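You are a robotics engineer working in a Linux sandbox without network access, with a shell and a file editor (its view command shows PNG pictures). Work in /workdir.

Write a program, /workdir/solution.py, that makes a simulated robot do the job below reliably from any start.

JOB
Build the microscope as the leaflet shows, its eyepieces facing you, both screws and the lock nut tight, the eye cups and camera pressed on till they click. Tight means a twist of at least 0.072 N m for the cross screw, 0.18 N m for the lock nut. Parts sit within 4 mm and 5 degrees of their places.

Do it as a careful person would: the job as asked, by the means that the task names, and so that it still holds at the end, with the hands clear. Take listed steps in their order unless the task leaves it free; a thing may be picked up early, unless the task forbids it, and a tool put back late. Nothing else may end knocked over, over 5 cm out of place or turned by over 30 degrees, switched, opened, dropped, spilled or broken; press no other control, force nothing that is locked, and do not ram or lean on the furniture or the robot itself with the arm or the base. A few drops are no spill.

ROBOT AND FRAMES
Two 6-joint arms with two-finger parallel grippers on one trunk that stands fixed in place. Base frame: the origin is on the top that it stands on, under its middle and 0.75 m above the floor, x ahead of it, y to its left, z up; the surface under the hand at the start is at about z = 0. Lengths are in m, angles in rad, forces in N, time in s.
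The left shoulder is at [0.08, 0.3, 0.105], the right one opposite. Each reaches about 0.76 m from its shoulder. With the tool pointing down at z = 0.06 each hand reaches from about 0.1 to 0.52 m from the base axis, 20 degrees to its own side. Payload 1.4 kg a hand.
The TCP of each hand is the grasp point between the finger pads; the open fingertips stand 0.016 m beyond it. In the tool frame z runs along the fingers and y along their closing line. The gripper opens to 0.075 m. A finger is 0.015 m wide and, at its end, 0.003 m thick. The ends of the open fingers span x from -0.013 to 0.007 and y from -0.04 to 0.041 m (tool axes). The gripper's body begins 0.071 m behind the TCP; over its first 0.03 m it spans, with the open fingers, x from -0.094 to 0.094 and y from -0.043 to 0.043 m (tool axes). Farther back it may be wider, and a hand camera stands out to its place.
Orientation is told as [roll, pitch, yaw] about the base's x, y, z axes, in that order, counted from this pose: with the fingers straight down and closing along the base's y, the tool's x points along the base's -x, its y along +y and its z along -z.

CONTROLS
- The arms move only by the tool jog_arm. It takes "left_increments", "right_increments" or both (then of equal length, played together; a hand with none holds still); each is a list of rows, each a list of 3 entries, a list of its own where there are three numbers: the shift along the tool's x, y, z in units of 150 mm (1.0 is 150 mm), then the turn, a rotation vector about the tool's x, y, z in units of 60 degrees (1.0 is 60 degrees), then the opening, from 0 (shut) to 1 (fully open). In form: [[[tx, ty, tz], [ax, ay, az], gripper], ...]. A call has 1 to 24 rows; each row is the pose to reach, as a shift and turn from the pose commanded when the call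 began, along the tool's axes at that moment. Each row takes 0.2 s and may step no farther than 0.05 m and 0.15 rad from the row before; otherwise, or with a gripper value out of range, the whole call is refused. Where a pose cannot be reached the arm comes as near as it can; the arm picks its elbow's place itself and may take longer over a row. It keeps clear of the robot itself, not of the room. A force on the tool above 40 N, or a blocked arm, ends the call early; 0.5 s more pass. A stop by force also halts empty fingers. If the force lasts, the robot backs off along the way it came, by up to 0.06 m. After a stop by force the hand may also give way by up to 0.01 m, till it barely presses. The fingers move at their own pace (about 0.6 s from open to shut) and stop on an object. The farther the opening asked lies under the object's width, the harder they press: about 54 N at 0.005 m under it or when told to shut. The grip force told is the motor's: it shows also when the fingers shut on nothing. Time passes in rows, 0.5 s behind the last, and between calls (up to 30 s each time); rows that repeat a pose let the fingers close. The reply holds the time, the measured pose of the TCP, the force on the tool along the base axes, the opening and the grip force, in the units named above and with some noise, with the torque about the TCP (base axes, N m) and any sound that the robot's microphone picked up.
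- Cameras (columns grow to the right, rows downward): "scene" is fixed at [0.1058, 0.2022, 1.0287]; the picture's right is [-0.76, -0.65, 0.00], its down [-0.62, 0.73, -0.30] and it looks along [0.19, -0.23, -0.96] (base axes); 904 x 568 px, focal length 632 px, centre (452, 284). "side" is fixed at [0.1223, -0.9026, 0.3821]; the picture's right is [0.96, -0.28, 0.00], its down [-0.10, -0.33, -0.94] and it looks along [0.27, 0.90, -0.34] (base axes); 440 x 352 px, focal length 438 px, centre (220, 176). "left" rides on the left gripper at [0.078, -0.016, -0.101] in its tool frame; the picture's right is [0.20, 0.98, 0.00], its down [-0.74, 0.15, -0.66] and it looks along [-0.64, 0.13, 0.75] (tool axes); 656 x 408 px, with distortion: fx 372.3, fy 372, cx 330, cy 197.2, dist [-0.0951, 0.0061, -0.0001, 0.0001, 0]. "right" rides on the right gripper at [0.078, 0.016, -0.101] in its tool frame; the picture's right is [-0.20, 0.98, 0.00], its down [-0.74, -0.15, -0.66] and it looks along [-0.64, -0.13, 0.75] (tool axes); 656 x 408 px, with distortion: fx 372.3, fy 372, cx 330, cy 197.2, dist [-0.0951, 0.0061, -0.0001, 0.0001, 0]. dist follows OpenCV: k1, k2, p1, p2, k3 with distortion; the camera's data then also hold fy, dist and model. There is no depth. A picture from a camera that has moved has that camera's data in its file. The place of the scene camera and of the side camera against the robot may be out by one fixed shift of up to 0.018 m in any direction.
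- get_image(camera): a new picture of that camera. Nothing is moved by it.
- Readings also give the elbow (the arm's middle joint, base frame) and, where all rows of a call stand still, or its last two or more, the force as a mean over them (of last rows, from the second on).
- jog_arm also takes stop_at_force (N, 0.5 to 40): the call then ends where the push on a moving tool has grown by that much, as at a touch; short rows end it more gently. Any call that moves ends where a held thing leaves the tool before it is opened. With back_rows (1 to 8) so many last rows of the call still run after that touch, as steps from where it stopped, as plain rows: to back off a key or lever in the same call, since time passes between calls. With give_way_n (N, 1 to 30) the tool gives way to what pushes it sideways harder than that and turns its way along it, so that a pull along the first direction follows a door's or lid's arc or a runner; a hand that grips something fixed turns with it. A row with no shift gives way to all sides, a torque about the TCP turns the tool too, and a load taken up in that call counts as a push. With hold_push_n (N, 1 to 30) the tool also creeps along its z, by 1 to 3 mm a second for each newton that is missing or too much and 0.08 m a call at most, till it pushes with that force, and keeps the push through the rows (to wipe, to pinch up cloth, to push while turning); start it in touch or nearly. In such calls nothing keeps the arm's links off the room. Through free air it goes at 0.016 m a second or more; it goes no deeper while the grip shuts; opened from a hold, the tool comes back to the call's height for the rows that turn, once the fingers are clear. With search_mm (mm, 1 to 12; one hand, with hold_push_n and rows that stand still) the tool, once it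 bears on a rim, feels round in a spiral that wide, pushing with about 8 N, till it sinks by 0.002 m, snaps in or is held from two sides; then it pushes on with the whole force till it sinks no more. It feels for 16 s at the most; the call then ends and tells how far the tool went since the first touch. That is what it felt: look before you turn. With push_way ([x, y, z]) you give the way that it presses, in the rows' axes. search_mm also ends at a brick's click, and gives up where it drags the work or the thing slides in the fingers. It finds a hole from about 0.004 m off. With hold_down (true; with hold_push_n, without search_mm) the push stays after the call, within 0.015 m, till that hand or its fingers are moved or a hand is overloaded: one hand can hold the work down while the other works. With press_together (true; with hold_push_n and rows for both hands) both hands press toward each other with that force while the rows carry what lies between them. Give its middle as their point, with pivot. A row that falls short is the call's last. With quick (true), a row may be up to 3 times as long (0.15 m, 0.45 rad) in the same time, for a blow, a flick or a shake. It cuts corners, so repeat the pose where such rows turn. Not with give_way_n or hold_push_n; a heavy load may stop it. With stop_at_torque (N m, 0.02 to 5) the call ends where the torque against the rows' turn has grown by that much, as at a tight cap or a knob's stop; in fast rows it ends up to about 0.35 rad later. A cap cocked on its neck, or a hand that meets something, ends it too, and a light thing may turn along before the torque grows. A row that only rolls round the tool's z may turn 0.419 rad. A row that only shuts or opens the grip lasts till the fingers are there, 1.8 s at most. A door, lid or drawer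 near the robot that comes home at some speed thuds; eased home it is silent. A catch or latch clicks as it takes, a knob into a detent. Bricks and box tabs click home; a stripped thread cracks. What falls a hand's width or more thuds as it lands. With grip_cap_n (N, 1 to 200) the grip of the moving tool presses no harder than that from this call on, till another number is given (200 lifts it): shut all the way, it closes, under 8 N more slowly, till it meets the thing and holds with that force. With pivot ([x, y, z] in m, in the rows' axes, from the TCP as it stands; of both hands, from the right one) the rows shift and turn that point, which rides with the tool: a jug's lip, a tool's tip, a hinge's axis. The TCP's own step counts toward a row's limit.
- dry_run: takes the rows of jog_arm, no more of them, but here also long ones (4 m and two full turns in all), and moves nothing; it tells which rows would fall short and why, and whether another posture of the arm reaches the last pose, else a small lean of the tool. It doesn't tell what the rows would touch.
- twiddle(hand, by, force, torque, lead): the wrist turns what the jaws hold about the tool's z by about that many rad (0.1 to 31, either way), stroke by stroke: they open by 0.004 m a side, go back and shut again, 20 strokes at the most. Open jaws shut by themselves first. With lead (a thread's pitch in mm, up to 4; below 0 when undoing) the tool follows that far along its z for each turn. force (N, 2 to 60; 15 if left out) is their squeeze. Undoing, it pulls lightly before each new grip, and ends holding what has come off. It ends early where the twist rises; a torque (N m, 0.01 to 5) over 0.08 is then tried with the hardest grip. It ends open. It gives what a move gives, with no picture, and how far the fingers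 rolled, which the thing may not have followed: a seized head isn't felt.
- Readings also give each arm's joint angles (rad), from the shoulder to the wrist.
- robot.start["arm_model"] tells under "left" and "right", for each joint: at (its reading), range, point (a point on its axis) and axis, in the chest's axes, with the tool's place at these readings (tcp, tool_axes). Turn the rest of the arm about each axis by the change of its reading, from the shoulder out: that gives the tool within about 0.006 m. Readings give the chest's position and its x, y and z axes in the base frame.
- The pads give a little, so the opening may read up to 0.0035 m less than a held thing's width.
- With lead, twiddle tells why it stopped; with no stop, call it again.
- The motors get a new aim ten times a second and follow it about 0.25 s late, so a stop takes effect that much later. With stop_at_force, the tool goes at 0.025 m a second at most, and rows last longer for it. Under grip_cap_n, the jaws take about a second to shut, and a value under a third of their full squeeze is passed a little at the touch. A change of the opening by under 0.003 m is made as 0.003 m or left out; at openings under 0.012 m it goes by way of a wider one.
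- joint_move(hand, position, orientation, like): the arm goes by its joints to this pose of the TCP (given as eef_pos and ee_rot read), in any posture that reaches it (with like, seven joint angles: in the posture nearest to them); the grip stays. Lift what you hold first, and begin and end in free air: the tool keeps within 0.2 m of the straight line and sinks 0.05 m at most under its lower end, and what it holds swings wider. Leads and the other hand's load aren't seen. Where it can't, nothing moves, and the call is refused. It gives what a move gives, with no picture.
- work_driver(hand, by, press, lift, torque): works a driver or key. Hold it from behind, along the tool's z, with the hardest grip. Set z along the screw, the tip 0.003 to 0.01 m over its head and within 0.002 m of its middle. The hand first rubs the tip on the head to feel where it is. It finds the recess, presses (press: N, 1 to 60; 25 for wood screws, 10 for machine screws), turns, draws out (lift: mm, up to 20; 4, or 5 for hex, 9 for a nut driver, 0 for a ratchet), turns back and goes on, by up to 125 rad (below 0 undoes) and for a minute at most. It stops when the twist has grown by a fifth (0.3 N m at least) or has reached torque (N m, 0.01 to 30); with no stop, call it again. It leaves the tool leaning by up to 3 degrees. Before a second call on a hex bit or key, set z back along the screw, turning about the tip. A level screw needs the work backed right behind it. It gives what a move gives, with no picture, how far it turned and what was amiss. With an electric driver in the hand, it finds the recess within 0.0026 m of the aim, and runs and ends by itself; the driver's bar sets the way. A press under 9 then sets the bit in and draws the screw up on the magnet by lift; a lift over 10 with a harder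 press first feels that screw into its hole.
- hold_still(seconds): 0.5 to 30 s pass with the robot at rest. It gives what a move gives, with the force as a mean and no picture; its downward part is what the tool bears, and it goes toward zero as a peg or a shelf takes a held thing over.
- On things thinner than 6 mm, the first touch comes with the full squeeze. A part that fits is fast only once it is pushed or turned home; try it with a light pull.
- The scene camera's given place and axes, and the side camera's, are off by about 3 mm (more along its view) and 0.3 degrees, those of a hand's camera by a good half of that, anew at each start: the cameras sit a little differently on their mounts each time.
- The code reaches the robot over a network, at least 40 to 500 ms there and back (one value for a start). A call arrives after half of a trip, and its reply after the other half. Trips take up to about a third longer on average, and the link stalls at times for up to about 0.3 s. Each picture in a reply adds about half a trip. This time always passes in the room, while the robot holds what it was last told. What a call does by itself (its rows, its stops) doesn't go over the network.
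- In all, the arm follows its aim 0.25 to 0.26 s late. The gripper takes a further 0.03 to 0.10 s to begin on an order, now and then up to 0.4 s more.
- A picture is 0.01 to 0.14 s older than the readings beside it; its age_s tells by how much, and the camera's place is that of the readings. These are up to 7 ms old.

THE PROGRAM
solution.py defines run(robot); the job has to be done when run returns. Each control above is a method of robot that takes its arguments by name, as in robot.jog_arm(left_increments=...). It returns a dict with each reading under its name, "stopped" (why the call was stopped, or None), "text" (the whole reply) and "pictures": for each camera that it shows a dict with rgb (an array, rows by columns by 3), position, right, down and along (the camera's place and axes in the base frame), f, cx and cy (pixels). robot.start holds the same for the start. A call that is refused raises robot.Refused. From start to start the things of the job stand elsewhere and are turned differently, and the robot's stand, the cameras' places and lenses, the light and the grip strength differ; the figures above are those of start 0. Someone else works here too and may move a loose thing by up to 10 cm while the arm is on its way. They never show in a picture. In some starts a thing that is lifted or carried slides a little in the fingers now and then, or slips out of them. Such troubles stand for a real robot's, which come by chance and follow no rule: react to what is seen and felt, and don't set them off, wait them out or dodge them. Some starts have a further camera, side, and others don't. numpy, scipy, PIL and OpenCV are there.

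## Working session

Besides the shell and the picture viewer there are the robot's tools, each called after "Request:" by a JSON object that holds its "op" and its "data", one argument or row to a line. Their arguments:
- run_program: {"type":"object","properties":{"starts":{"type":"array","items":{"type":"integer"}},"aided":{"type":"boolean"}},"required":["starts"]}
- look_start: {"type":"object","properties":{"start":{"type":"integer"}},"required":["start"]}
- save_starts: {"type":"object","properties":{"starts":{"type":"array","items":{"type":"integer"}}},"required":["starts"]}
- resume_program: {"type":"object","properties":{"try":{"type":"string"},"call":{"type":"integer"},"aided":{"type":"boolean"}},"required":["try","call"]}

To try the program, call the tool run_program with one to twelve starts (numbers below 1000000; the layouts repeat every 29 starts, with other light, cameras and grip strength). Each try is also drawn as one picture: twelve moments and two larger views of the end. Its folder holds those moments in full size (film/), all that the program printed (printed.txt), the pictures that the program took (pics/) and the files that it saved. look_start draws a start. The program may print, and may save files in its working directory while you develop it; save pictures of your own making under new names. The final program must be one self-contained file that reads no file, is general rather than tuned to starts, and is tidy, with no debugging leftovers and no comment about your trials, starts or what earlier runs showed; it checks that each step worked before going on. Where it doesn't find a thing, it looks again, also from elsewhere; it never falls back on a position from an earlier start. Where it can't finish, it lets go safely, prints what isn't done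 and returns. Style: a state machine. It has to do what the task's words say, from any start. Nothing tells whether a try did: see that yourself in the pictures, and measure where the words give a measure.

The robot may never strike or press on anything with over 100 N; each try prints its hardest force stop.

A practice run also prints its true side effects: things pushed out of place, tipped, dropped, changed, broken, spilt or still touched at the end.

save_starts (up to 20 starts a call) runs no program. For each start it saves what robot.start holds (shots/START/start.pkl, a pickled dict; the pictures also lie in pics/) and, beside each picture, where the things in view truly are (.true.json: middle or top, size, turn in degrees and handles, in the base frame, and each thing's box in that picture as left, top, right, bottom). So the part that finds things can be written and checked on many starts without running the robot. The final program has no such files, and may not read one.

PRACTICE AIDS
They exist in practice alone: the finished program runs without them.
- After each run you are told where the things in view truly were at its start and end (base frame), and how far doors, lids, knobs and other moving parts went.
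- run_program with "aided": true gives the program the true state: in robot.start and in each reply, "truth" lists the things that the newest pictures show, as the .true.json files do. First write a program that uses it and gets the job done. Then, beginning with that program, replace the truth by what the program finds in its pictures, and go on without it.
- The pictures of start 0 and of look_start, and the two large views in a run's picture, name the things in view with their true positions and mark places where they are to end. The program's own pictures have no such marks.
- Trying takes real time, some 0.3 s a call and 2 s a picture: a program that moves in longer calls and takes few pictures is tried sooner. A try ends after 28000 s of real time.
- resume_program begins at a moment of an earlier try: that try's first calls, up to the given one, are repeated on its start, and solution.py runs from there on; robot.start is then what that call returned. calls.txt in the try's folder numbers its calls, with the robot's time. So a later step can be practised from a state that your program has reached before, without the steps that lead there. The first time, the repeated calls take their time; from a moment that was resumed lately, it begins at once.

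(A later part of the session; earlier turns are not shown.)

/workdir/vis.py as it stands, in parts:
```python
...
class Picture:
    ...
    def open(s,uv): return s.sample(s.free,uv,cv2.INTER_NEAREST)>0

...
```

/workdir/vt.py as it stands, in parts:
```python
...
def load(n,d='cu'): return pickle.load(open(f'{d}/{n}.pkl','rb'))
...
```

```bash
cd /workdir/src; cat f_belief.py g_world.py h_space.py
```

```text
from e_kin import *
# ---------------------------------------------------------------------------------------------
# What is believed: one Kalman filter over the errors of the arms, the cameras and the parts.


class Belief:
    def __init__(self):
        self.P, self.members = np.zeros((0, 0)), []

    def enter(self, member, covariance):
        n = len(self.P)
        self.P = np.pad(self.P, (0, 6))
        self.P[n:, n:] = covariance
        self.members.append(member)
        return slice(n, n + 6)

    def observe(self, J, H, b):
        """Takes in a measurement of J times the error, given as information H and b."""
        PJ = self.P @ J.T
        gain = np.linalg.inv(np.eye(len(H)) + H @ J @ PJ)
        error = PJ @ gain @ b
        self.P -= PJ @ gain @ H @ PJ.T
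        self.P = (self.P + self.P.T) / 2
        for member in self.members:
            member.correct(error[member.slot])


class Numbers:
    """Six uncertain numbers."""

    def __init__(self, belief, values, deviations):
        self.x = np.array(values, float)
        self.slot = belief.enter(self, np.diag(np.square(deviations)))

    def correct(self, error):
        self.x += error


class Frame:
    """An uncertain pose, fixed to a parent or (with none) to the table."""

    def __init__(self, belief, parent, T, covariance):
        self.belief, self.parent, self.local = belief, parent, T
        self.slot = belief.enter(self, covariance)

    def correct(self, error):
        self.local = self.local @ nudge(error)

    @property
    def T(self):
        return self.local if self.parent is None else self.parent.T @ self.local

    def sensitivity(self):
        """How the pose moves, in its own axes, with the filter's errors."""
        if self.parent is None:
            J = np.zeros((6, len(self.belief.P)))
        else:
            J = adjoint(inv(self.local)) @ self.parent.sensitivity()
        J[:, self.slot] += np.eye(6)
        return J

    def against(self, other):
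        """The pose in the frame of other, and its sensitivity."""
        if other is None:
            return self.T, self.sensitivity()
        T = inv(other.T) @ self.T
        return T, self.sensitivity() - adjoint(inv(T)) @ other.sensitivity()

    def doubt(self, other=None):
        J = self.against(other)[1]
        return J @ self.belief.P @ J.T

    def attach(self, parent):
        self.local, J = self.against(parent)
        self.parent, P = parent, self.belief.P
        P[self.slot] = J @ P
        P[:, self.slot] = P @ J.T

    def loosen(self, covariance):
        self.belief.P[self.slot, self.slot] += covariance

    def reset(self, parent, T, covariance):
        self.parent, self.local, P = parent, T, self.belief.P
        P[self.slot] = P[:, self.slot] = 0
        self.loosen(covariance)

    def measure(self, other, error, covariance, axes=np.eye(6)):
        """Takes in that the pose against other is off by error, along these of its own axes."""
        H = np.linalg.inv(covariance)
        self.belief.observe(axes @ self.against(other)[1], H, H @ error)


class Tool(Frame):
    """Where a hand truly is. Its own pose is the part of the error that changes with the posture."""

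    WOBBLE = spread(0.35 * MM, 0.08)

    def __init__(self, belief, hand, q):
        self.hand, self.q, self.width, self.load = hand, q, 75 * MM, 0.0
        self.root = Frame(belief, None, pose(ROOT[hand]), spread(4 * MM, 0.7))
        self.offsets = Numbers(belief, np.zeros(6), np.array([0.7, 0.7, 0.7, 2, 2, 2.5]) * DEG)
        self.give = Numbers(belief, np.array([0, 0, 0, 0.6, 1.0, 1.0]) * DEG,
                            np.array([0.01, 0.05, 0.08, 0.4, 0.6, 0.6]) * DEG)
        super().__init__(belief, None, np.eye(4), self.WOBBLE)
        self.camera = Frame(belief, self, MOUNT[hand], spread(1.5 * MM, 0.25))

    def torques(self, q):
        """What the weights turn the joints with."""
        torques = np.zeros(6)
        _, upper, fore, wrist, palm, tool = links(self.hand, q)
        masses = ((1.47, upper, (0, 0, 0.13), 2), (0.98, fore, (0, 0, 0.13), 3), (0.47, wrist, (0, 0, 0.04), 4),
                  (0.4, palm, (0, 0, 0), 5), (0.7, tool, (-0.035, 0, -0.087), 6), (self.load, tool, (0, 0, 0), 6))
        places = np.array([T[:3, 3] for T in (upper, upper, fore, wrist, palm, palm)])
        axes = np.array([(0, 0, 1), upper[:3, 1], fore[:3, 1], wrist[:3, 1], -palm[:3, 0], palm[:3, 2]])
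        for mass, T, centre, n in masses:
            lever = apply(T, centre) - places[:n]
            torques[:n] += 9.81 * mass * (lever[:, 0] * axes[:n, 1] - lever[:, 1] * axes[:n, 0])
        return torques

    def true_joints(self, q):
        return q + self.offsets.x + self.give.x * self.torques(q)

    def at(self, q):
        return self.root.T @ pose(-ROOT[self.hand]) @ forward(self.hand, self.true_joints(q)) @ self.local

    def frames(self, q):
        """About where the links are at these readings."""
        place = self.root.local @ pose(-ROOT[self.hand])
        return [place @ T for T in links(self.hand, q + self.offsets.x + self.droop)]

    def balls(self, q, opening):
        frames = self.frames(q)
        return np.vstack([moved(frames[5], hand_balls(self.hand, opening)), arm_balls(frames)])

    def rough_joints(self, T):
        """About the readings at which the hand has this pose, or None."""
        q = inverse(self.hand, pose(ROOT[self.hand]) @ inv(self.root.local) @ T)
        return None if q is None else q - self.offsets.x - self.droop

    def joints_for(self, T):
        q = self.rough_joints(T @ inv(self.local))
        return None if q is None else q + self.droop - self.give.x * self.torques(q)

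    @property
    def droop(self):
        return self.give.x * (0, 4, 4, 1.2, 0, 0)

    @property
    def T(self):
        return self.at(self.q)

    def sensitivity(self):
        J = adjoint(inv(self.T) @ self.root.T) @ self.root.sensitivity()
        J[:, self.offsets.slot] = joint_motions(self.hand, self.true_joints(self.q))
        J[:, self.give.slot] = J[:, self.offsets.slot] * self.torques(self.q)
        J[:, self.slot] = np.eye(6)
        return J

    def read(self, T):
        """Takes a new reading of the pose."""
        q = inverse(self.hand, T)
        if q is not None:
            kept, P = math.exp(-norm(q - self.q) / 0.8), self.belief.P
            self.q, self.local = q, nudge(kept * twist(self.local))
            P[self.slot] *= kept
            P[:, self.slot] *= kept
            self.loosen((1 - kept ** 2) * self.WOBBLE)
from f_belief import *
# ---------------------------------------------------------------------------------------------
# The things on the table, followed from picture to picture.


def on_table(T, metres, degrees):
    """The covariance of a thing that rests on the table and may slide and turn there."""
    A = adjoint(inv(T) @ shift(T[0, 3], T[1, 3], 0))
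    return A @ spread((metres, metres, 0.05 * MM), np.array([0.03, 0.03, degrees])) @ A.T


def loosely(shape, metres, degrees):
    """The covariance of a thing that may shift any way and turn about its middle."""
    A = adjoint(pose(shape.centre))
    return A @ spread(metres, degrees) @ A.T


class Thing(Frame):
    """A thing is loose while it has no parent; else it is in a hand or built in."""

    def __init__(self, belief, kind):
        super().__init__(belief, None, np.eye(4), np.zeros((6, 6)))
        self.kind, self.shape, self.known, self.misses = kind, kind.shape, False, 0

    def put(self, T, metres, degrees):
        self.reset(None, T, on_table(T, metres, degrees))
        self.known, self.misses = True, 0

    def nudged(self):
        """The covariance of an unnoticed push or slip."""
        if self.parent is None:
            return on_table(self.T, 5 * MM, 6 if self.kind.folds or self.T[2, 2] < 0.9 else 0.1)
        return loosely(self.shape, 3 * MM, np.array([4, 4, 6 if self.kind.folds else 0.1]))


class View:
    """A picture, the camera that took it, and how well each thing was seen in it."""

    def __init__(self, picture, camera):
        self.picture, self.camera, self.T = picture, camera, camera.T
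        self.quality, self.amount = {}, {}

    def shows(self, thing):
        return self.quality.get(thing, 0.0) > SEEN

    def lacks(self, thing):
        return self.amount.get(thing, 0.0) > 20 and self.quality[thing] < SEEN


SEEN = 0.45


class World:
    def __init__(self, start):
        self.belief = Belief()
        self.tools = {hand: Tool(self.belief, hand, inverse(hand, told_pose(start, hand))) for hand in HANDS}
        self.cameras = {hand: tool.camera for hand, tool in self.tools.items()}
        self.cameras["scene"] = Frame(self.belief, None, Picture(start["pictures"]["scene"]).told, spread(10 * MM, 0.5))
        self.things = [Thing(self.belief, kind) for kind in [BASE, *(step.kind for step in STEPS), BLOCK, DRIVER]]
        self.base, self.fixtures = self.things[0], []

    def known(self):
        return [thing for thing in self.things if thing.known]

    def view(self, data, name):
        """Makes a view of a camera's picture, with the robot masked out."""
        picture, camera = Picture(data), self.cameras[name]
        back = inv(camera.T)
        for hand, tool in self.tools.items():
            if hand == name:
                for hull in finger_hulls(hand, tool.width):
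                    picture.cover(apply(inv(camera.local), hull), 4)
            else:
                picture.cover_balls(moved(back, tool.balls(tool.q, tool.width)))
        return View(picture, camera)

    def follow(self, view):
        """Fits the known things to a view, the plainest first, and corrects the belief by them."""
        picture, camera = view.picture, view.camera
        near = [t for t in self.known() if picture.may_show(apply(inv(camera.T) @ t.T, t.shape.centre), t.shape.radius)]

        def fit(thing, extra=0.0):
            back = inv(camera.T)
            bodies = [(t.shape, back @ t.T) for t in [thing] + [t for t in near if t is not thing]]
            return Fit(picture, bodies + [(shape, back @ T) for shape, T in self.fixtures], thing.doubt(camera) + extra)

        view.amount = {thing: fit(thing).amount for thing in near}
        for thing in sorted(near, key=lambda t: -view.amount[t] * (3 if t is self.base else 1)):
            best = fit(thing)
            view.amount[thing] = best.amount
            if best.amount < 8:
                continue
            if best.solve().quality < 0.7 and best.amount > 15:
                wide = fit(thing, thing.nudged()).solve()
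                if wide.quality > max(best.quality + 0.15, 0.55):
                    thing.loosen(thing.nudged())
                    best = wide
            view.quality[thing] = best.quality if best.misfit < 40 else 0.0
            if view.shows(thing):
                self.belief.observe(thing.against(camera)[1], *best.information())
        view.T = camera.T
        return view
from g_world import *
# ---------------------------------------------------------------------------------------------
# Keeping clear of things, and paths round them.

FAR = 0.03
STAND = Shape([Solid(BLACK, (0, 40), d=120), Solid(BLACK, (0, 900), d=50)], 50)
ARM_FOOT = Shape([Solid(BLACK, (0, 22), box=(80, 204)), Solid(BLACK, (0, 150), d=110)], 50)
ROBOT = [(STAND, np.eye(4))] + [(ARM_FOOT, shift(x, y, 0)) for x, y, _ in ROOT.values()]


class Space:
    """What one arm has to keep clear of: the table, these (shape, pose) pairs and the other arm."""

    def __init__(self, world, hand, bodies):
        self.tool, other = world.tools[hand], world.tools["left" if hand == "right" else "right"]
        frames = other.frames(other.q)
        self.other = np.vstack([arm_balls(frames), [*apply(frames[5], (-0.02, 0, -0.07)), 0.11]])
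        self.bodies = [(shape, inv(T)) for shape, T in bodies + world.fixtures + ROBOT]
        self.centres = np.array([apply(inv(back), shape.centre) for shape, back in self.bodies])
        self.radii = np.array([shape.radius for shape, _ in self.bodies])

    def distances(self, balls, count=None):
        """How far each ball is from the first count bodies, up to FAR."""
        P, r = balls[:, :3], balls[:, 3]
        d = np.minimum(P[:, 2] - r, FAR)
        middle = (P.min(0) + P.max(0)) / 2
        reach = (np.linalg.norm(P - middle, axis=1) + r).max() + FAR
        for k in np.flatnonzero((np.linalg.norm(self.centres - middle, axis=1) < self.radii + reach)[:count]):
            shape, back = self.bodies[k]
            outside = np.maximum(np.abs(apply(back, P) - shape.centre) - (shape.high - shape.centre), 0)
            j = np.flatnonzero(np.sqrt((outside * outside).sum(1)) - r < d)
            if len(j):
                d[j] = np.minimum(d[j], shape.distance(apply(back, P[j])) - r[j])
        for *centre, radius in self.other[np.linalg.norm(self.other[:, :3] - middle, axis=1) < self.other[:, 3] + reach]:
            d = np.minimum(d, np.linalg.norm(P - centre, axis=1) - r - radius - 0.01)
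        return d

    def gaps(self, q, opening, load=None, T=None):
        """The clearance of the fingers with their load, and that of the rest of the arm."""
        frames = self.tool.frames(q)
        balls = hand_balls(self.tool.hand, opening)
        if load is not None:
            balls = np.vstack([np.c_[load, np.zeros(len(load))], balls])
        d, n = self.distances(moved(frames[5] if T is None else T, balls)), len(PALM[self.tool.hand])
        arm = arm_balls(frames)
        hand = moved(frames[5], PALM[self.tool.hand][-7:])
        own = np.linalg.norm(hand[:, None, :3] - arm[:8, :3], axis=2) - hand[:, 3:] - arm[:8, 3] + 0.01
        return d[:-n].min(), min(d[-n:].min(), self.distances(arm[2:], -2).min(), own.min())

    def path(self, start, goal, opening, load=None):
        """Joint waypoints from start to goal, or None."""
        ends = np.array([start, goal])
        tight = np.array([self.gaps(q, opening, load) for q in ends]) - 0.5 * MM

        def free(q):
            away = np.abs(ends - q).max(1, keepdims=True)
            return (self.gaps(q, opening, load) >= np.minimum(tight + 0.04 * away, 0.014).min(0)).all()

        def joined(a, b):
            n = int(np.abs(b - a) @ (0.5, 0.5, 0.4, 0.25, 0.2, 0.13) / 0.012) + 1
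            return all(free(a + (b - a) * (k + 1) / n) for k in sorted(range(n), key=lambda k: -((k + 1) & -(k + 1))))

        if joined(start, goal):
            return [goal]
        rng, trees = np.random.default_rng(0), ([(start, None)], [(goal, None)])
        for attempt in range(500):
            side = attempt % 2
            aim = ends[side] + (ends[1 - side] - ends[side]) * rng.uniform(0, 0.7)
            aim = aim + rng.normal((0, -0.15, -0.1, -0.1, 0, 0), 0.08 + attempt / 400)
            aim, tips = np.clip(aim, JOINT_LOW + 0.08, JOINT_HIGH - 0.08), []
            for tree in (trees[side], trees[1 - side]):
                node = min(tree, key=lambda node: norm(node[0] - aim))
                if not joined(node[0], aim):
                    break
                tips.append((aim, node))
                tree.append(tips[-1])
            if len(tips) == 2:
                first, second = (chain(tip) for tip in tips[::1 - 2 * side])
                points = first[::-1] + second[1:]
                kept = [0]
                while kept[-1] < len(points) - 1:
                    i = kept[-1]
                    kept.append(next(j for j in range(len(points) - 1, i, -1) if j == i + 1 or joined(points[i], points[j])))
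                return [points[i] for i in kept[1:]]
        return None


def chain(node):
    return [node[0]] + (chain(node[1]) if node[1] else [])
```

```bash
cd /workdir; cat src/i_plan.py t6.py; cat dv.py vt.py; cat t1.py
```

```text
from h_space import *
# ---------------------------------------------------------------------------------------------
# Choosing grips, and places on the table to change them.

UP = np.array([0.0, 0, 1])
APPROACH, HOVER = 40 * MM, 10 * MM
FINGER_GAP, BODY_GAP, JOINT_GAP = 0.8 * MM, 4 * MM, 0.07


class Stance:
    """A hand at a part: the part's pose, the grip, and the way in which the open hand comes and goes."""

    def __init__(self, hand, T, grip, way, cost):
        self.hand, self.T, self.grip, self.way, self.cost = hand, T, grip, way, cost


def sound_grips(kind):
    """The grips in which nothing but the pads meets the part."""
    def sound(grip):
        balls = moved(grip.T, hand_balls("right", grip.width + 2.5 * MM))
        d = kind.shape.distance(balls[:, :3]) - balls[:, 3] * (balls[:, 3] > 5 * MM)
        return d.min() > 0 and d[2 * len(FINGER):].min() > BODY_GAP
    return [grip for grip in kind.grips if sound(grip)]


class Planner:
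    """Plans the handling of one thing. The things in ignored count as taken away."""

    def __init__(self, world, thing, ignored=()):
        self.world, self.thing, self.kind = world, thing, thing.kind
        self.others = [(t.shape, t.T) for t in world.known() if t is not thing and t not in ignored]
        self.spaces = {hand: Space(world, hand, self.others) for hand in HANDS}
        self.grips = sound_grips(self.kind)

    def strain(self, hand, T):
        """What a tool pose costs the joints; infinite where they don't reach it."""
        q = self.world.tools[hand].rough_joints(T)
        room = joint_room(q)
        return math.inf if room < JOINT_GAP else 0.03 / room + 0.1 * abs(q[4]) + 0.05 * abs(q[5]) + 0.2 * max(1.1 - q[2], 0)

    def crowding(self, hand, poses, opening):
        """What the nearness of things costs along these tool poses; infinite where the hand meets one."""
        space, worst = self.spaces[hand], 0.0
        for T in poses:
            q = space.tool.rough_joints(T)
            if joint_room(q) < JOINT_GAP - 0.03:
                return math.inf
            finger, body = space.gaps(q, opening, T=T)
            if finger < FINGER_GAP or body < BODY_GAP:
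                return math.inf
            worst = max(worst, 0.3 * MM / finger + 3 * MM / body)
        return worst

    def stance(self, hand, T, grip, rise, turns=None):
        """The best way to stand at the part in pose T, from where it can be raised by the vector rise."""
        options = sorted((self.strain(hand, T @ turn @ grip.T) + self.strain(hand, pose(rise) @ T @ turn @ grip.T), k)
                         for k, turn in enumerate(turns or self.kind.turns))
        for strain, k in options:
            if strain == math.inf:
                break
            P = T @ (turns or self.kind.turns)[k]
            tool = P @ grip.T
            shares = np.linspace(0, 1, int(norm(rise) / 0.02) + 2)
            cost = self.crowding(hand, [pose(rise * s) @ tool for s in shares], grip.width)
            for way in (-tool[:3, 2], unit(UP - tool[:3, 2]), UP) if cost < math.inf else ():
                poses = [pose(way * APPROACH * s) @ tool for s in (0, 0.3, 0.6, 1)]
                balls = np.vstack([moved(inv(P) @ X, hand_balls(hand, grip.opening)) for X in poses])
                if (self.kind.shape.distance(balls[:, :3]) - balls[:, 3]).min() > 1.5 * MM:
                    coming = self.crowding(hand, poses, grip.opening)
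                    if coming < math.inf:
                        return Stance(hand, P, grip, way, strain / 2 + max(cost, coming))
        return None

    def picks(self, hand, T, grips, most):
        """Up to so many stances from which the part in pose T can be lifted, the best first."""
        found = []
        for grip in sorted(grips, key=lambda g: g.cost + min(self.strain(hand, T @ turn @ g.T) for turn in self.kind.turns)):
            found += filter(None, [self.stance(hand, T, grip, UP * 2 * HOVER)])
            if len(found) == most:
                break
        return sorted(found, key=lambda s: s.cost + s.grip.cost)

    def fittings(self, hand, seat, depth, grips):
        """The stances at which the part can be brought home to its seat, the best first."""
        found = [self.stance(hand, seat, grip, seat[:3, 2] * (depth + HOVER)) for grip in grips]
        return sorted(filter(None, found), key=lambda s: s.cost + s.grip.cost)

    def spots(self, near, avoid=None):
        """Free places on the table, the nearest to a point and the roomiest first."""
        points = self.world.table()
        if avoid is not None:
            points = points[avoid(points)]
        balls = np.c_[points[:, :2], np.full(len(points), 0.08), np.zeros(len(points))]
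        room = np.full(len(points), 0.09)
        for shape, T in self.others + self.world.fixtures + ROBOT:
            for z in (0.004, 0.03):
                balls[:, 2] = z
                room = np.minimum(room, shape.distance(apply(inv(T), balls[:, :3])) + (0.0 if shape.high[2] > 0.03 else 0.01))
        size = min(self.kind.shape.high[:2] - self.kind.shape.centre[:2])
        order = np.argsort(np.linalg.norm(points[:, :2] - near[:2], axis=1) - 3 * room)
        spots = []
        for p in points[order[room[order] > size + 0.02]]:
            if all(norm(p - other) > 0.035 for other in spots):
                spots.append(p)
        return spots

    def rests(self, spot):
        """The poses in which the part can stand on a spot with room round it."""
        count = 12 // self.kind.folds if self.kind.folds else 1
        centre = self.kind.shape.centre * (1, 1, 0)
        poses = [pose(spot) @ rz(k * math.pi / 6) @ self.kind.rest @ pose(-centre) for k in range(count)]
        skin = np.c_[self.kind.skin, np.zeros(len(self.kind.skin))]
        return [T for T in poses if self.spaces["right"].distances(moved(shift(0, 0, 0.02) @ T, skin)).min() > 0.012
                and min(shape.distance(apply(inv(X) @ T, self.kind.skin)).min() for shape, X in self.others) > 0.012]

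    def transfer(self, picks, spots, onward=None):
        """A pick, and a stance to set the part down in, on a spot from which one of the onward grips takes it."""
        for spot in spots[:40]:
            found = []
            for T in self.rests(spot):
                later = self.picks("right", T, onward, 1) if onward else []
                if onward and not later:
                    continue
                for pick in picks:
                    put = self.stance(pick.hand, T, pick.grip, UP * 2 * HOVER)
                    if put:
                        found.append((pick.cost + pick.grip.cost + put.cost + sum(s.cost + s.grip.cost for s in later), pick, put))
                        break
            if found:
                return min(found, key=lambda f: f[0])[1:]
        return None
# offline feasibility of the fittings in every layout
from dv import *
from i_plan import *
import json,time
KN={'microscope base':BASE,'stage disc':DISC,'stage clip':CLIP,'upright column':COLUMN,'long spacer':LONG,'ring lamp':LAMP,'short spacer':SHORT,'focus arm':FOCUS,'zoom barrel':BARREL,'binocular head':HEAD,'eyepiece':EYEPIECE,'camera tube':TUBE,'cross screw':SCREW,'lock nut':NUT,'eye cup':CUP,'camera':CAMERA}
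LYING=mm(0,0,2.5)@ry(-83.5*DEG)
def truth_pose(t,kind):
    sh=kind.shape; R=rz(t['yaw']*DEG)
    if kind is SCREW: return shift(*t['centre'][:2],0)@R@mm(9,0,0)@LYING
    return shift(*t['centre'][:2],0)@R@shift(-sh.centre[0],-sh.centre[1],0)
def things_of(x): return x if isinstance(x,list) else x['things']
LEAF=Shape([Solid(WHITE,(0,320),box=(30,440),frame=mm(15,0,0)@ry(30*DEG))],30)
PARK=np.array([1.2,-0.3,1.6,1.0,0,0])
def world(s):
    st=pickle.load(open(f'shots/{s}/start.pkl','rb')); w=World(st)
    for t in things_of(json.load(open(f'shots/{s}/pics/000_scene.true.json'))):
        k=KN.get(t['name'])
        if k: next(x for x in w.things if x.kind is k and not x.known).put(truth_pose(t,k),1e-3,1)
    b=w.base.T; w.fixtures=[(LEAF,shift(max(.525,b[0,3]+.125),b[1,3]-.03,0))]
    w.tools['left'].q=PARK.copy(); w.tools['right'].q=PARK*[-1,1,1,1,1,1]
    return w
def desc(s): 
    T=s.T@s.grip.T; return f"c{s.cost+s.grip.cost:.1f} l{s.grip.lean} w{s.grip.width*1e3:.0f} h{math.degrees(math.atan2(T[1,2],T[0,2])):.0f}{'^' if T[2,0]>0.05 else ''}"
if __name__=='__main__':
  for s in map(int,sys.argv[1:]):
    w=world(s); b=w.base.T
    if abs(yaw_of(b)/DEG+90)>30: w.base.put(shift(*b[:3,3])@rz(-90*DEG),1e-3,1)
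    print('start',s,w.base.T[:2,3],yaw_of(w.base.T)/DEG)
    for t in w.things[1:]: t.known=False
    built={'base':w.base}
    for step,t in zip(STEPS,w.things[1:]):
        t0=time.time(); P=Planner(w,t); seat=built[step.carrier].T@step.seat
        F=P.fittings('right',seat@mm(0,0,1.5 if t.kind is DISC else 0),step.depth,P.grips)
        print(f'  {step.name:15s} {len(P.grips):3d} {len(F):3d} {time.time()-t0:.1f}s',' | '.join(desc(f) for f in F[:4]),' leans',sorted({f.grip.lean for f in F}))
        t.put(seat,1e-3,1); built[step.name]=t
import sys; sys.path.insert(0,'/workdir/src')
from e_kin import *
import pickle, os, glob
from vt import tile, crop, gam, load
np.set_printoptions(linewidth=200,suppress=True,precision=2)
def draw(pic,bodies,s=2,ks=None,g=0.75,box=None,mask=False):
    im=(255*(pic.rgb[:,:,::-1]/255.)**g).astype(np.uint8)
    if mask: im[pic.free==0]=im[pic.free==0]//2+np.array([60,0,0],np.uint8)
    im=cv2.resize(im,None,fx=s,fy=s,interpolation=cv2.INTER_CUBIC)
    for k in (range(len(bodies)) if ks is None else ks):
        E=Edges(pic,bodies,k)
        for u,v in (E.uv+0.5)*s-0.5: cv2.circle(im,(int(round(u)),int(round(v))),1 if s>2.9 else 0,[(0,0,255),(0,255,0),(255,0,255)][k%3],-1)
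    if box is not None: im=im[max(0,int(box[1]*s)):int(box[3]*s),max(0,int(box[0]*s)):int(box[2]*s)]
    return im
def around(pic,body,pad=8):
    uv=pic.project(apply(body[1],body[0].rows[:,:3])); return [*(uv.min(0)-pad),*(uv.max(0)+pad)]
import cv2, numpy as np, pickle, glob, os
def load(n,d='cu'): return pickle.load(open(f'{d}/{n}.pkl','rb'))
def bgr(p): return np.ascontiguousarray(p['rgb'][:,:,::-1])
def gam(im,g=0.7): return (255*(im/255.)**g).astype(np.uint8)
def tile(ims,cols,name):
    h=max(i.shape[0] for i in ims); w=max(i.shape[1] for i in ims)
    ims=[cv2.copyMakeBorder(i,0,h-i.shape[0],0,w-i.shape[1],0) for i in ims]
    while len(ims)%cols: ims.append(ims[0]*0)
    cv2.imwrite(name,np.vstack([np.hstack(ims[i:i+cols]) for i in range(0,len(ims),cols)]))
def crop(im,cx,cy,w,h,s,rot=True):
    M=np.array([[s,0,w*s/2-cx*s],[0,s,h*s/2-cy*s]],float)
    o=cv2.warpAffine(im,M,(int(w*s),int(h*s)),flags=cv2.INTER_CUBIC)
    return cv2.rotate(o,cv2.ROTATE_180) if rot else o
from dv import *
from f_belief import *
import pdev, time, json
SH={k:pdev.make(k) for k in pdev.M}
NAMES={'microscope base':'base','stage disc':'disc','stage clip':'clip','upright column':'column','long spacer':'long','ring lamp':'lamp','short spacer':'short','focus arm':'focus','zoom barrel':'barrel','binocular head':'head','eyepiece':'eyepiece','camera tube':'tube','cross screw':'screw'}
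def on_table(T,xy,yaw):
    A=adjoint(inv(T)@pose([*T[:2,3],0])); return A@spread(np.array([xy,xy,5e-5]),np.array([.03,.03,yaw]))@A.T
def from_truth(t,kind):
    sh=SH[kind]; R=rz(t['yaw']*DEG)
    if kind=='screw': return pose(t['centre'])@R@mm(0,0,-0.3)@TILT@pose(-sh.centre)
    return shift(*t['centre'][:2],0)@R@shift(-sh.centre[0],-sh.centre[1],0)
TILT=ry(-80*DEG)
class W:
    def __init__(s):
        s.B=Belief(); s.tool={h:Tool(s.B,h,np.array([0,.4,1.3,1.4,0,0])) for h in HANDS}; s.parts=[]
    def add(s,kind,T,xy=2*MM,yaw=2):
        p=Frame(s.B,None,T,on_table(T,xy,yaw)); p.kind=kind; s.parts.append(p); return p
    def see(s,data,hand,opening=0.075,verbose=False):
        pic=Picture(data); tool=s.tool[hand]; tool.read(pic.told@inv(MOUNT[hand])); cam=tool.camera
        for h in finger_hulls(hand,opening): pic.cover(apply(inv(cam.local),h),4)
        def bodies(p):
            C=inv(cam.T); return [(SH[x.kind],C@x.T) for x in [p]+[x for x in vis if x is not p]]
        C=inv(cam.T); vis=[]
        for p in s.parts:
            c=apply(C@p.T,SH[p.kind].centre); uv=pic.project(c); r=SH[p.kind].radius*pic.f[0]/max(c[2],.01)
            if c[2]>0 and -r<uv[0]<656+r and -r<uv[1]<408+r and norm(c[:2])<1.6*c[2]: vis.append(p)
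        am={p:Edges(pic,bodies(p),0).weight.sum() for p in vis}; out=[]
        for p in sorted(vis,key=lambda p:-am[p]):
            f=Fit(pic,bodies(p),p.doubt(cam))
            if f.amount<8: continue
            f.solve(); ok=f.quality>0.5 and f.misfit<40
            if ok: s.B.observe(p.against(cam)[1],*f.information())
            out.append((p,f,ok))
        if verbose: print(' '.join(f'{p.kind}:{f.amount:.0f}/{f.quality:.2f}/{f.misfit:.0f}' for p,f,ok in out))
        return pic,[(SH[x.kind],inv(cam.T)@x.T) for x in vis],out
if __name__=='__main__':
    st=sys.argv[1]
    tr=pickle.load(open(f'runs/008_start{st}/truth.pkl','rb')); w=W()
    for t in tr:
        if t['name'] in NAMES: k=NAMES[t['name']]; w.add(k,from_truth(t,k))
    ims=[]
    for k in range(int(sys.argv[2])):
        t0=time.time(); pic,b,out=w.see(load(f'cal_{k}',f'runs/008_start{st}/d'),'right',verbose=k<12)
        if k<6: ims.append(draw(pic,b,1.5,mask=True))
    print(time.time()-t0)
    tile(ims,2,'v/a.png')
    t=w.tool['right']; print(t.offsets.x/DEG,t.give.x/DEG,twist(inv(MOUNT['right'])@t.camera.local)*[1e3,1e3,1e3,57,57,57],twist(t.root.local))
```

View /workdir/start0/pics/000_scene.png

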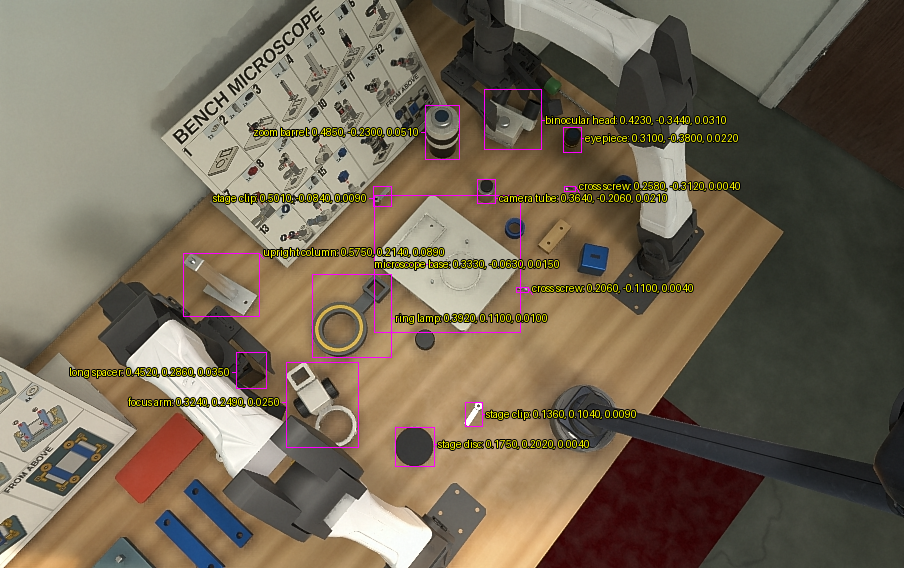

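```bash
cd /workdir; cat devlib.py | sed -n 1,200p; ls v; python3 -c "
import cv2
for n in ('l1','l2','l3'): print(cv2.imread(f'v/{n}.png').shape)"; cat shots/0/pics/000_scene.true.json | head -c 1500
```

```text
import numpy as np, pickle, os, json
from scipy.spatial.transform import Rotation as Rot
R0=np.diag([-1.,1.,-1.])
def rpy2R(r): return Rot.from_euler('xyz',r).as_matrix()@R0
def R2rpy(R): return Rot.from_matrix(R@R0).as_euler('xyz')
def rv(v): return Rot.from_rotvec(v).as_matrix()
def vr(R): return Rot.from_matrix(R).as_rotvec()
def Rz(a): return rv([0,0,a])
def Ry(a): return rv([0,a,0])
def Rx(a): return rv([a,0,0])
def cam_in_tool(rep,hand):
    p=rep['pictures'][hand]; R=rpy2R(rep[hand+'_ee_rot']); t=np.array(rep[hand+'_eef_pos'])
    C=np.array([p['right'],p['down'],p['along']]).T
    return R.T@C, R.T@(np.array(p['position'])-t)
def backproj(p,u,v,z):
    d=np.array(p['along'])+np.array(p['right'])*(u-p['cx'])/p['f']+np.array(p['down'])*(v-p['cy'])/p['f']
    return np.array(p['position'])+d*(z-p['position'][2])/d[2]

# ---- kinematics (6 joints; index 2 of the 7 readings is a dummy)
def fk_model(m,q7,chest_z=0.105):
    R=np.eye(3); t=np.zeros(3)
    for a,p,ax,q in zip(m['at'],m['point'],m['axis'],q7):
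        ax=np.array(ax,float)
        if not ax.any(): continue
        Rj=rv(ax/np.linalg.norm(ax)*(q-a)); p=np.array(p)
        t=t+R@(p-Rj@p); R=R@Rj
    return R@np.array(m['tool_axes']).T, R@np.array(m['tcp'])+t+[0,0,chest_z]
L1,L2,L3,L4,OFF=0.264,0.2522,0.0739,0.1666,0.0440
LIM=np.array([[-2.583,3.019],[-1.5359,2.0595],[0.0349,3.0543],[-1.5359,1.5359],[-1.5359,1.5359],[-2.0595,2.0595]])
BEND=0.2402
def ik(hand,p,R):
    """q = [azimuth, shoulder, elbow, wrist pitch, wrist yaw, roll] (geometric signs)"""
    y0=0.3 if hand=='left' else -0.3
    W=np.asarray(p)-L4*R[:,2]-OFF*R[:,0]
    az=np.arctan2(W[1]-y0,W[0]-0.06)
    Rl=Rz(-az)@R
    z=Rl[:,2]
    q5=np.arcsin(np.clip(z[1],-1,1))
    pitch=np.arctan2(z[0],z[2])
    if pitch<-0.5: pitch+=2*np.pi
    r=np.hypot(W[0]-0.06,W[1]-y0)-0.02-L3*np.sin(pitch); h=W[2]-0.105-L3*np.cos(pitch)
    c=(r*r+h*h-L1*L1-L2*L2)/(2*L1*L2)
    if abs(c)>1: return None
    e=np.arccos(c)
    q2=np.arctan2(r,h)-np.arctan2(L2*np.sin(e),L1+L2*np.cos(e))
    q3=e+BEND
    Rw=Ry(pitch)@Rx(-q5)
    Rr=Rw.T@Rl
    q6=np.arctan2(Rr[1,0],Rr[0,0])
    return np.array([az,q2,q3,pitch-q2-q3,q5,q6])
def margin(q):
    if q is None: return -9
    lo=LIM[:,0].copy(); lo[2]=BEND+0.15
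    return min((q-lo).min(),(LIM[:,1]-q).min())

def fk(hand,q):
    y0=0.3 if hand=='left' else -0.3
    e=q[2]-BEND; pitch=q[1]+q[2]+q[3]
    r=0.02+L1*np.sin(q[1])+L2*np.sin(q[1]+e)+L3*np.sin(pitch)
    h=0.105+L1*np.cos(q[1])+L2*np.cos(q[1]+e)+L3*np.cos(pitch)
    R=Rz(q[0])@Ry(pitch)@Rx(-q[4])@Rz(q[5])
    W=np.array([0.06+r*np.cos(q[0]),y0+r*np.sin(q[0]),h])
    return W+L4*R[:,2]+OFF*R[:,0],R
def toolR(az,tilt,roll=0.0):
    return Rz(np.radians(az))@Ry(-np.radians(tilt))@R0@Rz(np.radians(roll))
CAMR={'left':np.array([[0.202,-0.7385,-0.6433],[0.9793,0.1512,0.1338],[-0.0015,-0.657,0.7539]]),
      'right':np.array([[-0.202,-0.7385,-0.6433],[0.9793,-0.1512,-0.1338],[0.0015,-0.657,0.7539]])}
CAMP={'left':np.array([0.078,-0.016,-0.101]),'right':np.array([0.078,0.016,-0.101])}
class Arm:
    def __init__(s,robot,hand):
        s.robot,s.hand=robot,hand; s.rep=robot.start
        s.p,s.R=s.meas(); s.g=min(1,s.rep[hand+'_gripper_width']/0.075)
    def meas(s): return np.array(s.rep[s.hand+'_eef_pos']),rpy2R(s.rep[s.hand+'_ee_rot'])
    def force(s): return np.array(s.rep[s.hand+'_wrist_force'])
    def width(s): return s.rep[s.hand+'_gripper_width']
    def rows(s,poses,**kw):
        rows=[[(s.R.T@(p-s.p)/0.15).tolist(),(vr(s.R.T@R)/np.radians(60)).tolist(),float(g)] for p,R,g in poses]
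        s.rep=s.robot.jog_arm(**{s.hand+'_increments':rows},**kw)
        s.p,s.R,s.g=poses[-1]
        extra=[l for l in s.rep['text'].split('\n') if not l.startswith(('time_s','left_','right_','chest')) and 'joints allow' not in l]
        if s.rep['stopped'] or extra: print('  !',s.hand,s.rep['stopped'],extra)
        return s.rep
    def line(s,p,R=None,g=None,step=0.04,rstep=0.13,hold=0,**kw):
        p=np.array(p,float); R=s.R if R is None else R; g=s.g if g is None else g
        w=vr(s.R.T@R); n=max(1,int(np.ceil(max(np.linalg.norm(p-s.p)/step,np.linalg.norm(w)/rstep))))
        P=[(s.p+(p-s.p)*k/n,s.R@rv(w*k/n),g) for k in range(1,n+1)]; P+=[P[-1]]*hold
        for i in range(0,len(P),24):
            s.rows(P[i:i+24],**kw)
            if s.rep['stopped']: break
        return s.rep
    def joint(s,p,R,g=None,hold=0):
        g=s.g if g is None else g
        q0=ik(s.hand,s.p,s.R); q1=ik(s.hand,p,R)
        assert margin(q1)>0,(p,q1)
        n=1
        while True:
            P=[fk(s.hand,q0+(q1-q0)*k/n) for k in range(n+1)]
            if all(np.linalg.norm(a[0]-b[0])<0.045 and np.linalg.norm(vr(a[1].T@b[1]))<0.14 for a,b in zip(P,P[1:])): break
            n+=1
        P=[(a,b,g) for a,b in P[1:]]; P+=[P[-1]]*hold
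        for i in range(0,len(P),16):
            s.rows(P[i:i+16])
            if s.rep['stopped']: break
    def grip(s,g,n=1,**kw): return s.rows([(s.p,s.R,g)]*n,**kw)
    def pic(s,cam=None): return s.robot.get_image(camera=cam or s.hand)['pictures'][cam or s.hand]
    def aim(s,target,dist,R,uv=(0,-0.2)):
        d=np.array([uv[0],uv[1],1.]); d/=np.linalg.norm(d)
        return np.array(target)-R@(CAMP[s.hand]+CAMR[s.hand]@d*dist)
def savepic(name,p,arm=None):
    d=dict(p); 
    if arm is not None: d['rep']={k:v for k,v in arm.rep.items() if k not in('pictures','text','arm_model')}; d['hand']=arm.hand; d['cmd']=(arm.p,arm.R)
    os.makedirs('d',exist_ok=True); pickle.dump(d,open(f'd/{name}.pkl','wb'))
a.png
b.png
c.png
l1.png
l2.png
l3.png
leaf0.png
sc0.png
sc1.png
sc2.png
(1500, 1944, 3)
(1500, 1944, 3)
(1500, 1944, 3)
{"time_s": 0.0, "things": [{"name": "microscope base", "centre": [0.333, -0.063, 0.015], "size": [0.158, 0.198, 0.029], "yaw": -89.0, "tilt": 0, "foot_top_z": [0.0, 0.029], "box": [374, 195, 520, 332]}, {"name": "stage disc", "centre": [0.175, 0.202, 0.004], "size": [0.06, 0.06, 0.007], "yaw": 153.0, "tilt": 0, "foot_top_z": [0.0, 0.007], "box": [395, 427, 434, 466]}, {"name": "stage clip", "centre": [0.501, -0.084, 0.009], "size": [0.04, 0.012, 0.017], "yaw": -89.0, "tilt": 0, "foot_top_z": [0.0, 0.017], "box": [373, 186, 391, 206]}, {"name": "stage clip", "centre": [0.136, 0.104, 0.009], "size": [0.04, 0.012, 0.017], "yaw": 96.0, "tilt": 0, "foot_top_z": [0.0, 0.017], "box": [465, 402, 482, 426]}, {"name": "upright column", "centre": [0.575, 0.214, 0.089], "size": [0.084, 0.04, 0.179], "yaw": 10.0, "tilt": 0, "foot_top_z": [0.0, 0.179], "box": [183, 253, 259, 316]}, {"name": "long spacer", "centre": [0.452, 0.286, 0.035], "size": [0.036, 0.032, 0.07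], "yaw": -13.0, "tilt": 0, "foot_top_z": [0.0, 0.07], "box": [236, 352, 266, 388]}, {"name": "ring lamp", "centre": [0.392, 0.11, 0.01], "size": [0.09, 0.151, 0.02], "yaw": 180.0, "tilt": 0, "foot_top_z": [0.0, 0.02], "box": [312, 274, 391, 357]}, {"name": "short spacer", "centre": [0.544, 0.324, 0.01], "size": [0.036, 0.032, 0.02], "yaw": -137.0, "tilt": 0, "foot_top_z": [0.0, 0.02]}, {"name": "focus arm", "centre": [0.324, 0.249, 0.025], "size": [0.066, 0.137, 0.05], "yaw": -104.0, "tilt": 0, "foot_top_z": [0.0, 0.05], "box": 
```

```bash
cd /workdir; python3 -c "
import cv2
im=cv2.imread('v/leaf0.png'); print(im.shape)
for n in ('l1','l2','l3'):
    im=cv2.imread(f'v/{n}.png'); cv2.imwrite(f'v/{n}s.png',cv2.resize(im,None,fx=.6,fy=.6,interpolation=cv2.INTER_AREA))
"
```

```text
(1120, 1240, 3)
```

View /workdir/v/l1s.png

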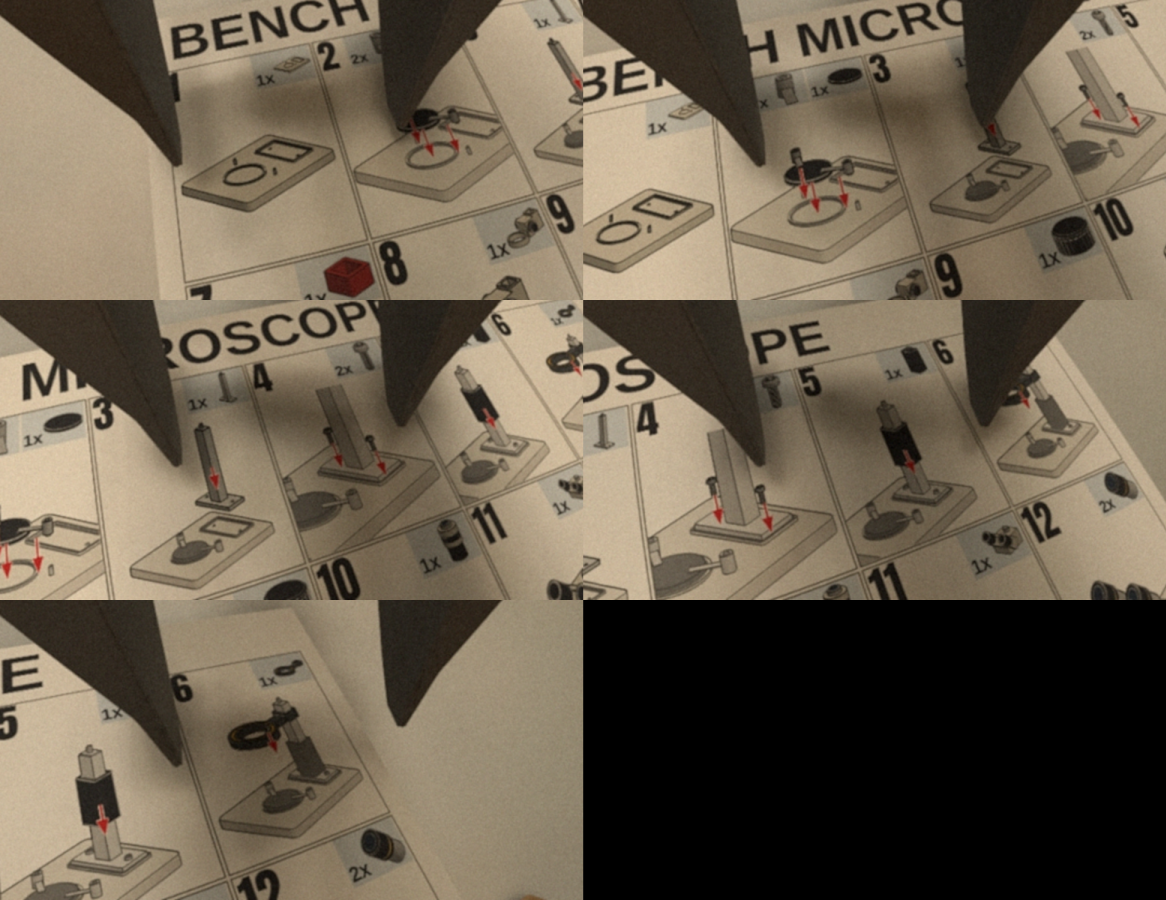

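View /workdir/v/l3s.png

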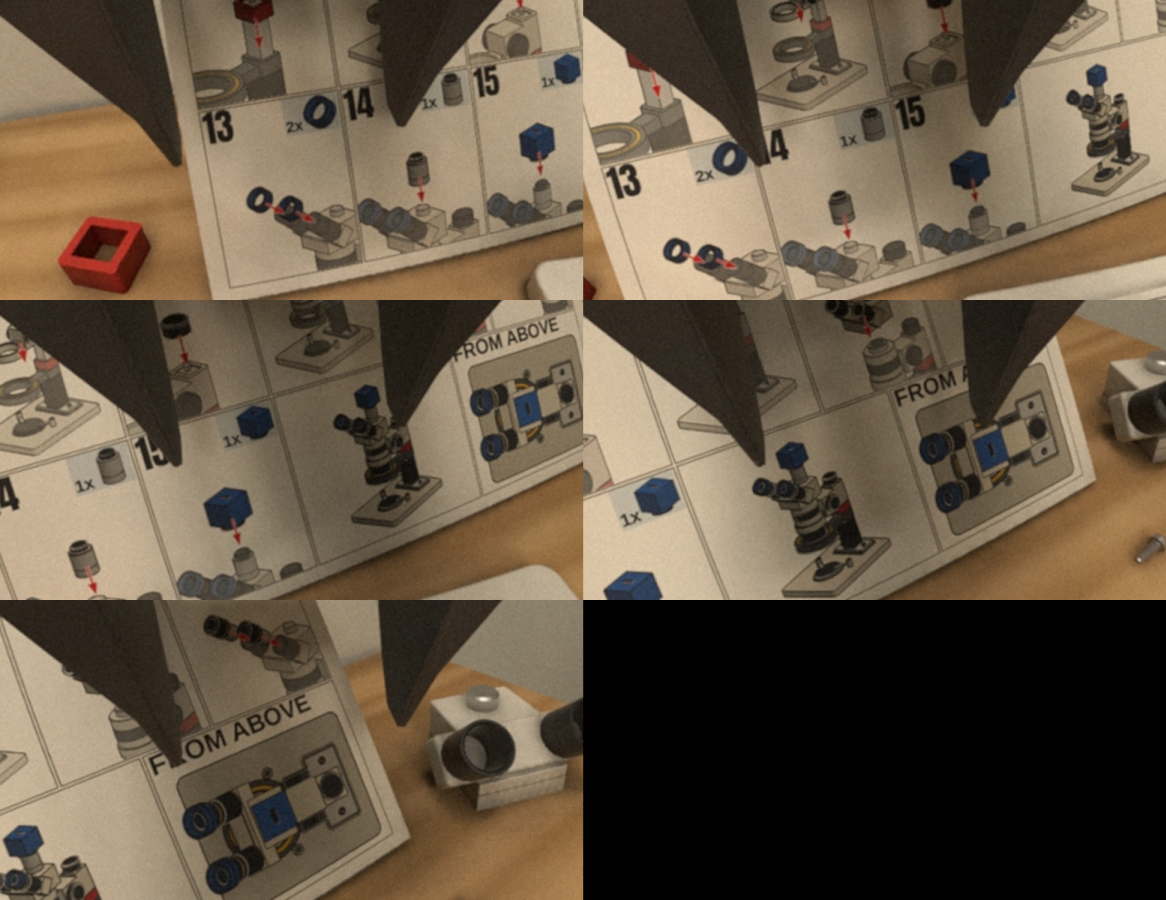

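```bash
cd /workdir; ls runs; ls runs/010*; head -c 900 runs/010*/calls.txt; echo; grep -h "!" runs/*/printed.txt | cut -c1-420 | sort | uniq -c | sort -rn | head -12; python3 - <<'E'
import pickle
s=pickle.load(open('shots/0/start.pkl','rb')); print(list(s.keys())); print(s['text'][:300]); print({k:(v if k!='rgb' else 0) for k,v in s['pictures']['scene'].items()})
E
```

```text
003_start23
004_start0
005_start5
006_start0
007_start0
008_start21
008_start25
008_start5
009_start21
009_start5
010_start21
calls.txt
film
film.png
log.pkl
pics
printed.txt
solution.py
1 0.8 s jog_arm
2 3.2 s jog_arm
3 4.0 s jog_arm
4 5.2 s jog_arm
5 6.5 s jog_arm
6 7.7 s jog_arm
7 8.5 s jog_arm
8 9.3 s jog_arm
9 10.3 s jog_arm
10 11.3 s jog_arm
11 12.1 s jog_arm
12 12.9 s jog_arm
13 13.8 s jog_arm
14 15.4 s jog_arm
15 16.6 s jog_arm
16 18.0 s jog_arm
17 19.2 s jog_arm
18 20.1 s jog_arm
19 21.7 s jog_arm
20 22.8 s jog_arm
21 24.7 s jog_arm
22 25.7 s jog_arm
23 27.5 s jog_arm
24 28.5 s jog_arm
25 31.9 s jog_arm
26 33.1 s jog_arm
27 34.4 s jog_arm
28 35.6 s jog_arm
29 36.6 s jog_arm
30 40.0 s jog_arm
31 40.8 s jog_arm
32 44.0 s jog_arm
33 45.0 s jog_arm
34 48.4 s jog_arm
35 49.2 s jog_arm
36 50.0 s jog_arm
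37 50.9 s jog_arm
38 51.7 s jog_arm
39 52.5 s jog_arm
40 53.4 s jog_arm
41 54.2 s jog_arm
42 55.0 s jog_arm
43 55.8 s jog_arm
44 56.6 s jog_arm
45 57.4 s jog_arm
46 58.2 s jog_arm
47 59.0 s jog_arm
48 59.8 s jog_arm
49 60.9 s jog_arm
50 62.1 s jog_arm
51 63.0 s jog_arm
     13   ! right None ['stops so far: 1, the hardest at 42 N']
     12   ! right None ['stops so far: 1, the hardest at 41 N']
      5   ! right None ['stops so far: 2, the hardest at 49 N']
      5   ! right None ['stops so far: 2, the hardest at 45 N']
      1   ! right stopped in row 2 (right hand): the force on the tool passed its limit at 49 N (the readings are from after the stop); the commanded pose is now the measured one ['stops so far: 2, the hardest at 49 N', 'stopped in row 2 (right hand): the force on the tool passed its limit at 49 N (the readings are from after the stop); the commanded pose is now the measured one']
      1   ! right stopped in row 2 (right hand): the force on the tool passed its limit at 45 N (the readings are from after the stop); the commanded pose is now the measured one ['stops so far: 2, the hardest at 45 N', 'stopped in row 2 (right hand): the force on the tool passed its limit at 45 N (the readings are from after the stop); the commanded pose is now the measured one']
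      1   ! right stopped in row 2 (right hand): the force on the tool passed its limit at 42 N (the readings are from after the stop); the commanded pose is now the measured one ['stops so far: 1, the hardest at 42 N', 'stopped in row 2 (right hand): the force on the tool passed its limit at 42 N (the readings are from after the stop); the commanded pose is now the measured one']
      1   ! right stopped in row 2 (right hand): the force on the tool passed its limit at 41 N (the readings are from after the stop); the commanded pose is now the measured one ['stops so far: 1, the hardest at 41 N', 'stopped in row 2 (right hand): the force on the tool passed its limit at 41 N (the readings are from after the stop); the commanded pose is now the measured one']
      1   ! right stopped in row 1 (right hand): the force on the tool changed by as much as was asked; the commanded pose now lies on the row's line, as far along as the tool got ['stops so far: 2, the hardest at 49 N', "stopped in row 1 (right hand): the force on the tool changed by as much as was asked; the commanded pose now lies on the row's line, as far along as the tool got"]
      1   ! right stopped in row 1 (right hand): the force on the tool changed by as much as was asked; the commanded pose now lies on the row's line, as far along as the tool got ['stops so far: 2, the hardest at 45 N', "stopped in row 1 (right hand): the force on the tool changed by as much as was asked; the commanded pose now lies on the row's line, as far along as the tool got"]
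      1   ! right None ['right hand out of reach, approached as far as the arm can: row 9 (row 9: joint 6 at its end (1 is at the shoulder); short by 0.001 m and 0.07 rad)']
      1   ! right None ['right hand out of reach, approached as far as the arm can: row 3 (row 3: joint 4 at its end (1 is at the shoulder); short by 0.015 m and 0.07 rad)']
['stopped', 'text', 'time_s', 'left_eef_pos', 'left_ee_rot', 'left_wrist_force', 'left_wrist_torque', 'left_gripper_width', 'left_grip_force', 'left_joint angles', 'left_elbow', 'right_eef_pos', 'right_ee_rot', 'right_wrist_force', 'right_wrist_torque', 'right_gripper_width', 'right_grip_force', 'right_joint angles', 'right_elbow', 'chest position', 'chest axes', 'pictures', 'arm_model']
time_s: 0.0
left_eef_pos: [0.3991, 0.2981, 0.1125]
left_ee_rot: [-0.002, -0.005, 0.004]
left_wrist_force: [-0.2, 0.3, -0.1]
left_wrist_torque: [0.03, -0.02, -0.02]
left_gripper_width: 0.0749
left_grip_force: 0.0
left_joint angles: [0.003, 0.429, 0.0, 1.349, 1.358, 1.569, 0.007]
left_elbow: [0.19, 0.
{'position': array([0.1058, 0.2022, 1.0287]), 'right': array([-0.7628, -0.6466,  0.    ]), 'down': array([-0.6177,  0.7287, -0.2956]), 'along': array([ 0.1912, -0.2255, -0.9553]), 'f': 631.8, 'cx': 452.0, 'cy': 284.0, 'age_s': 0.042, 'rgb': 0}
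```

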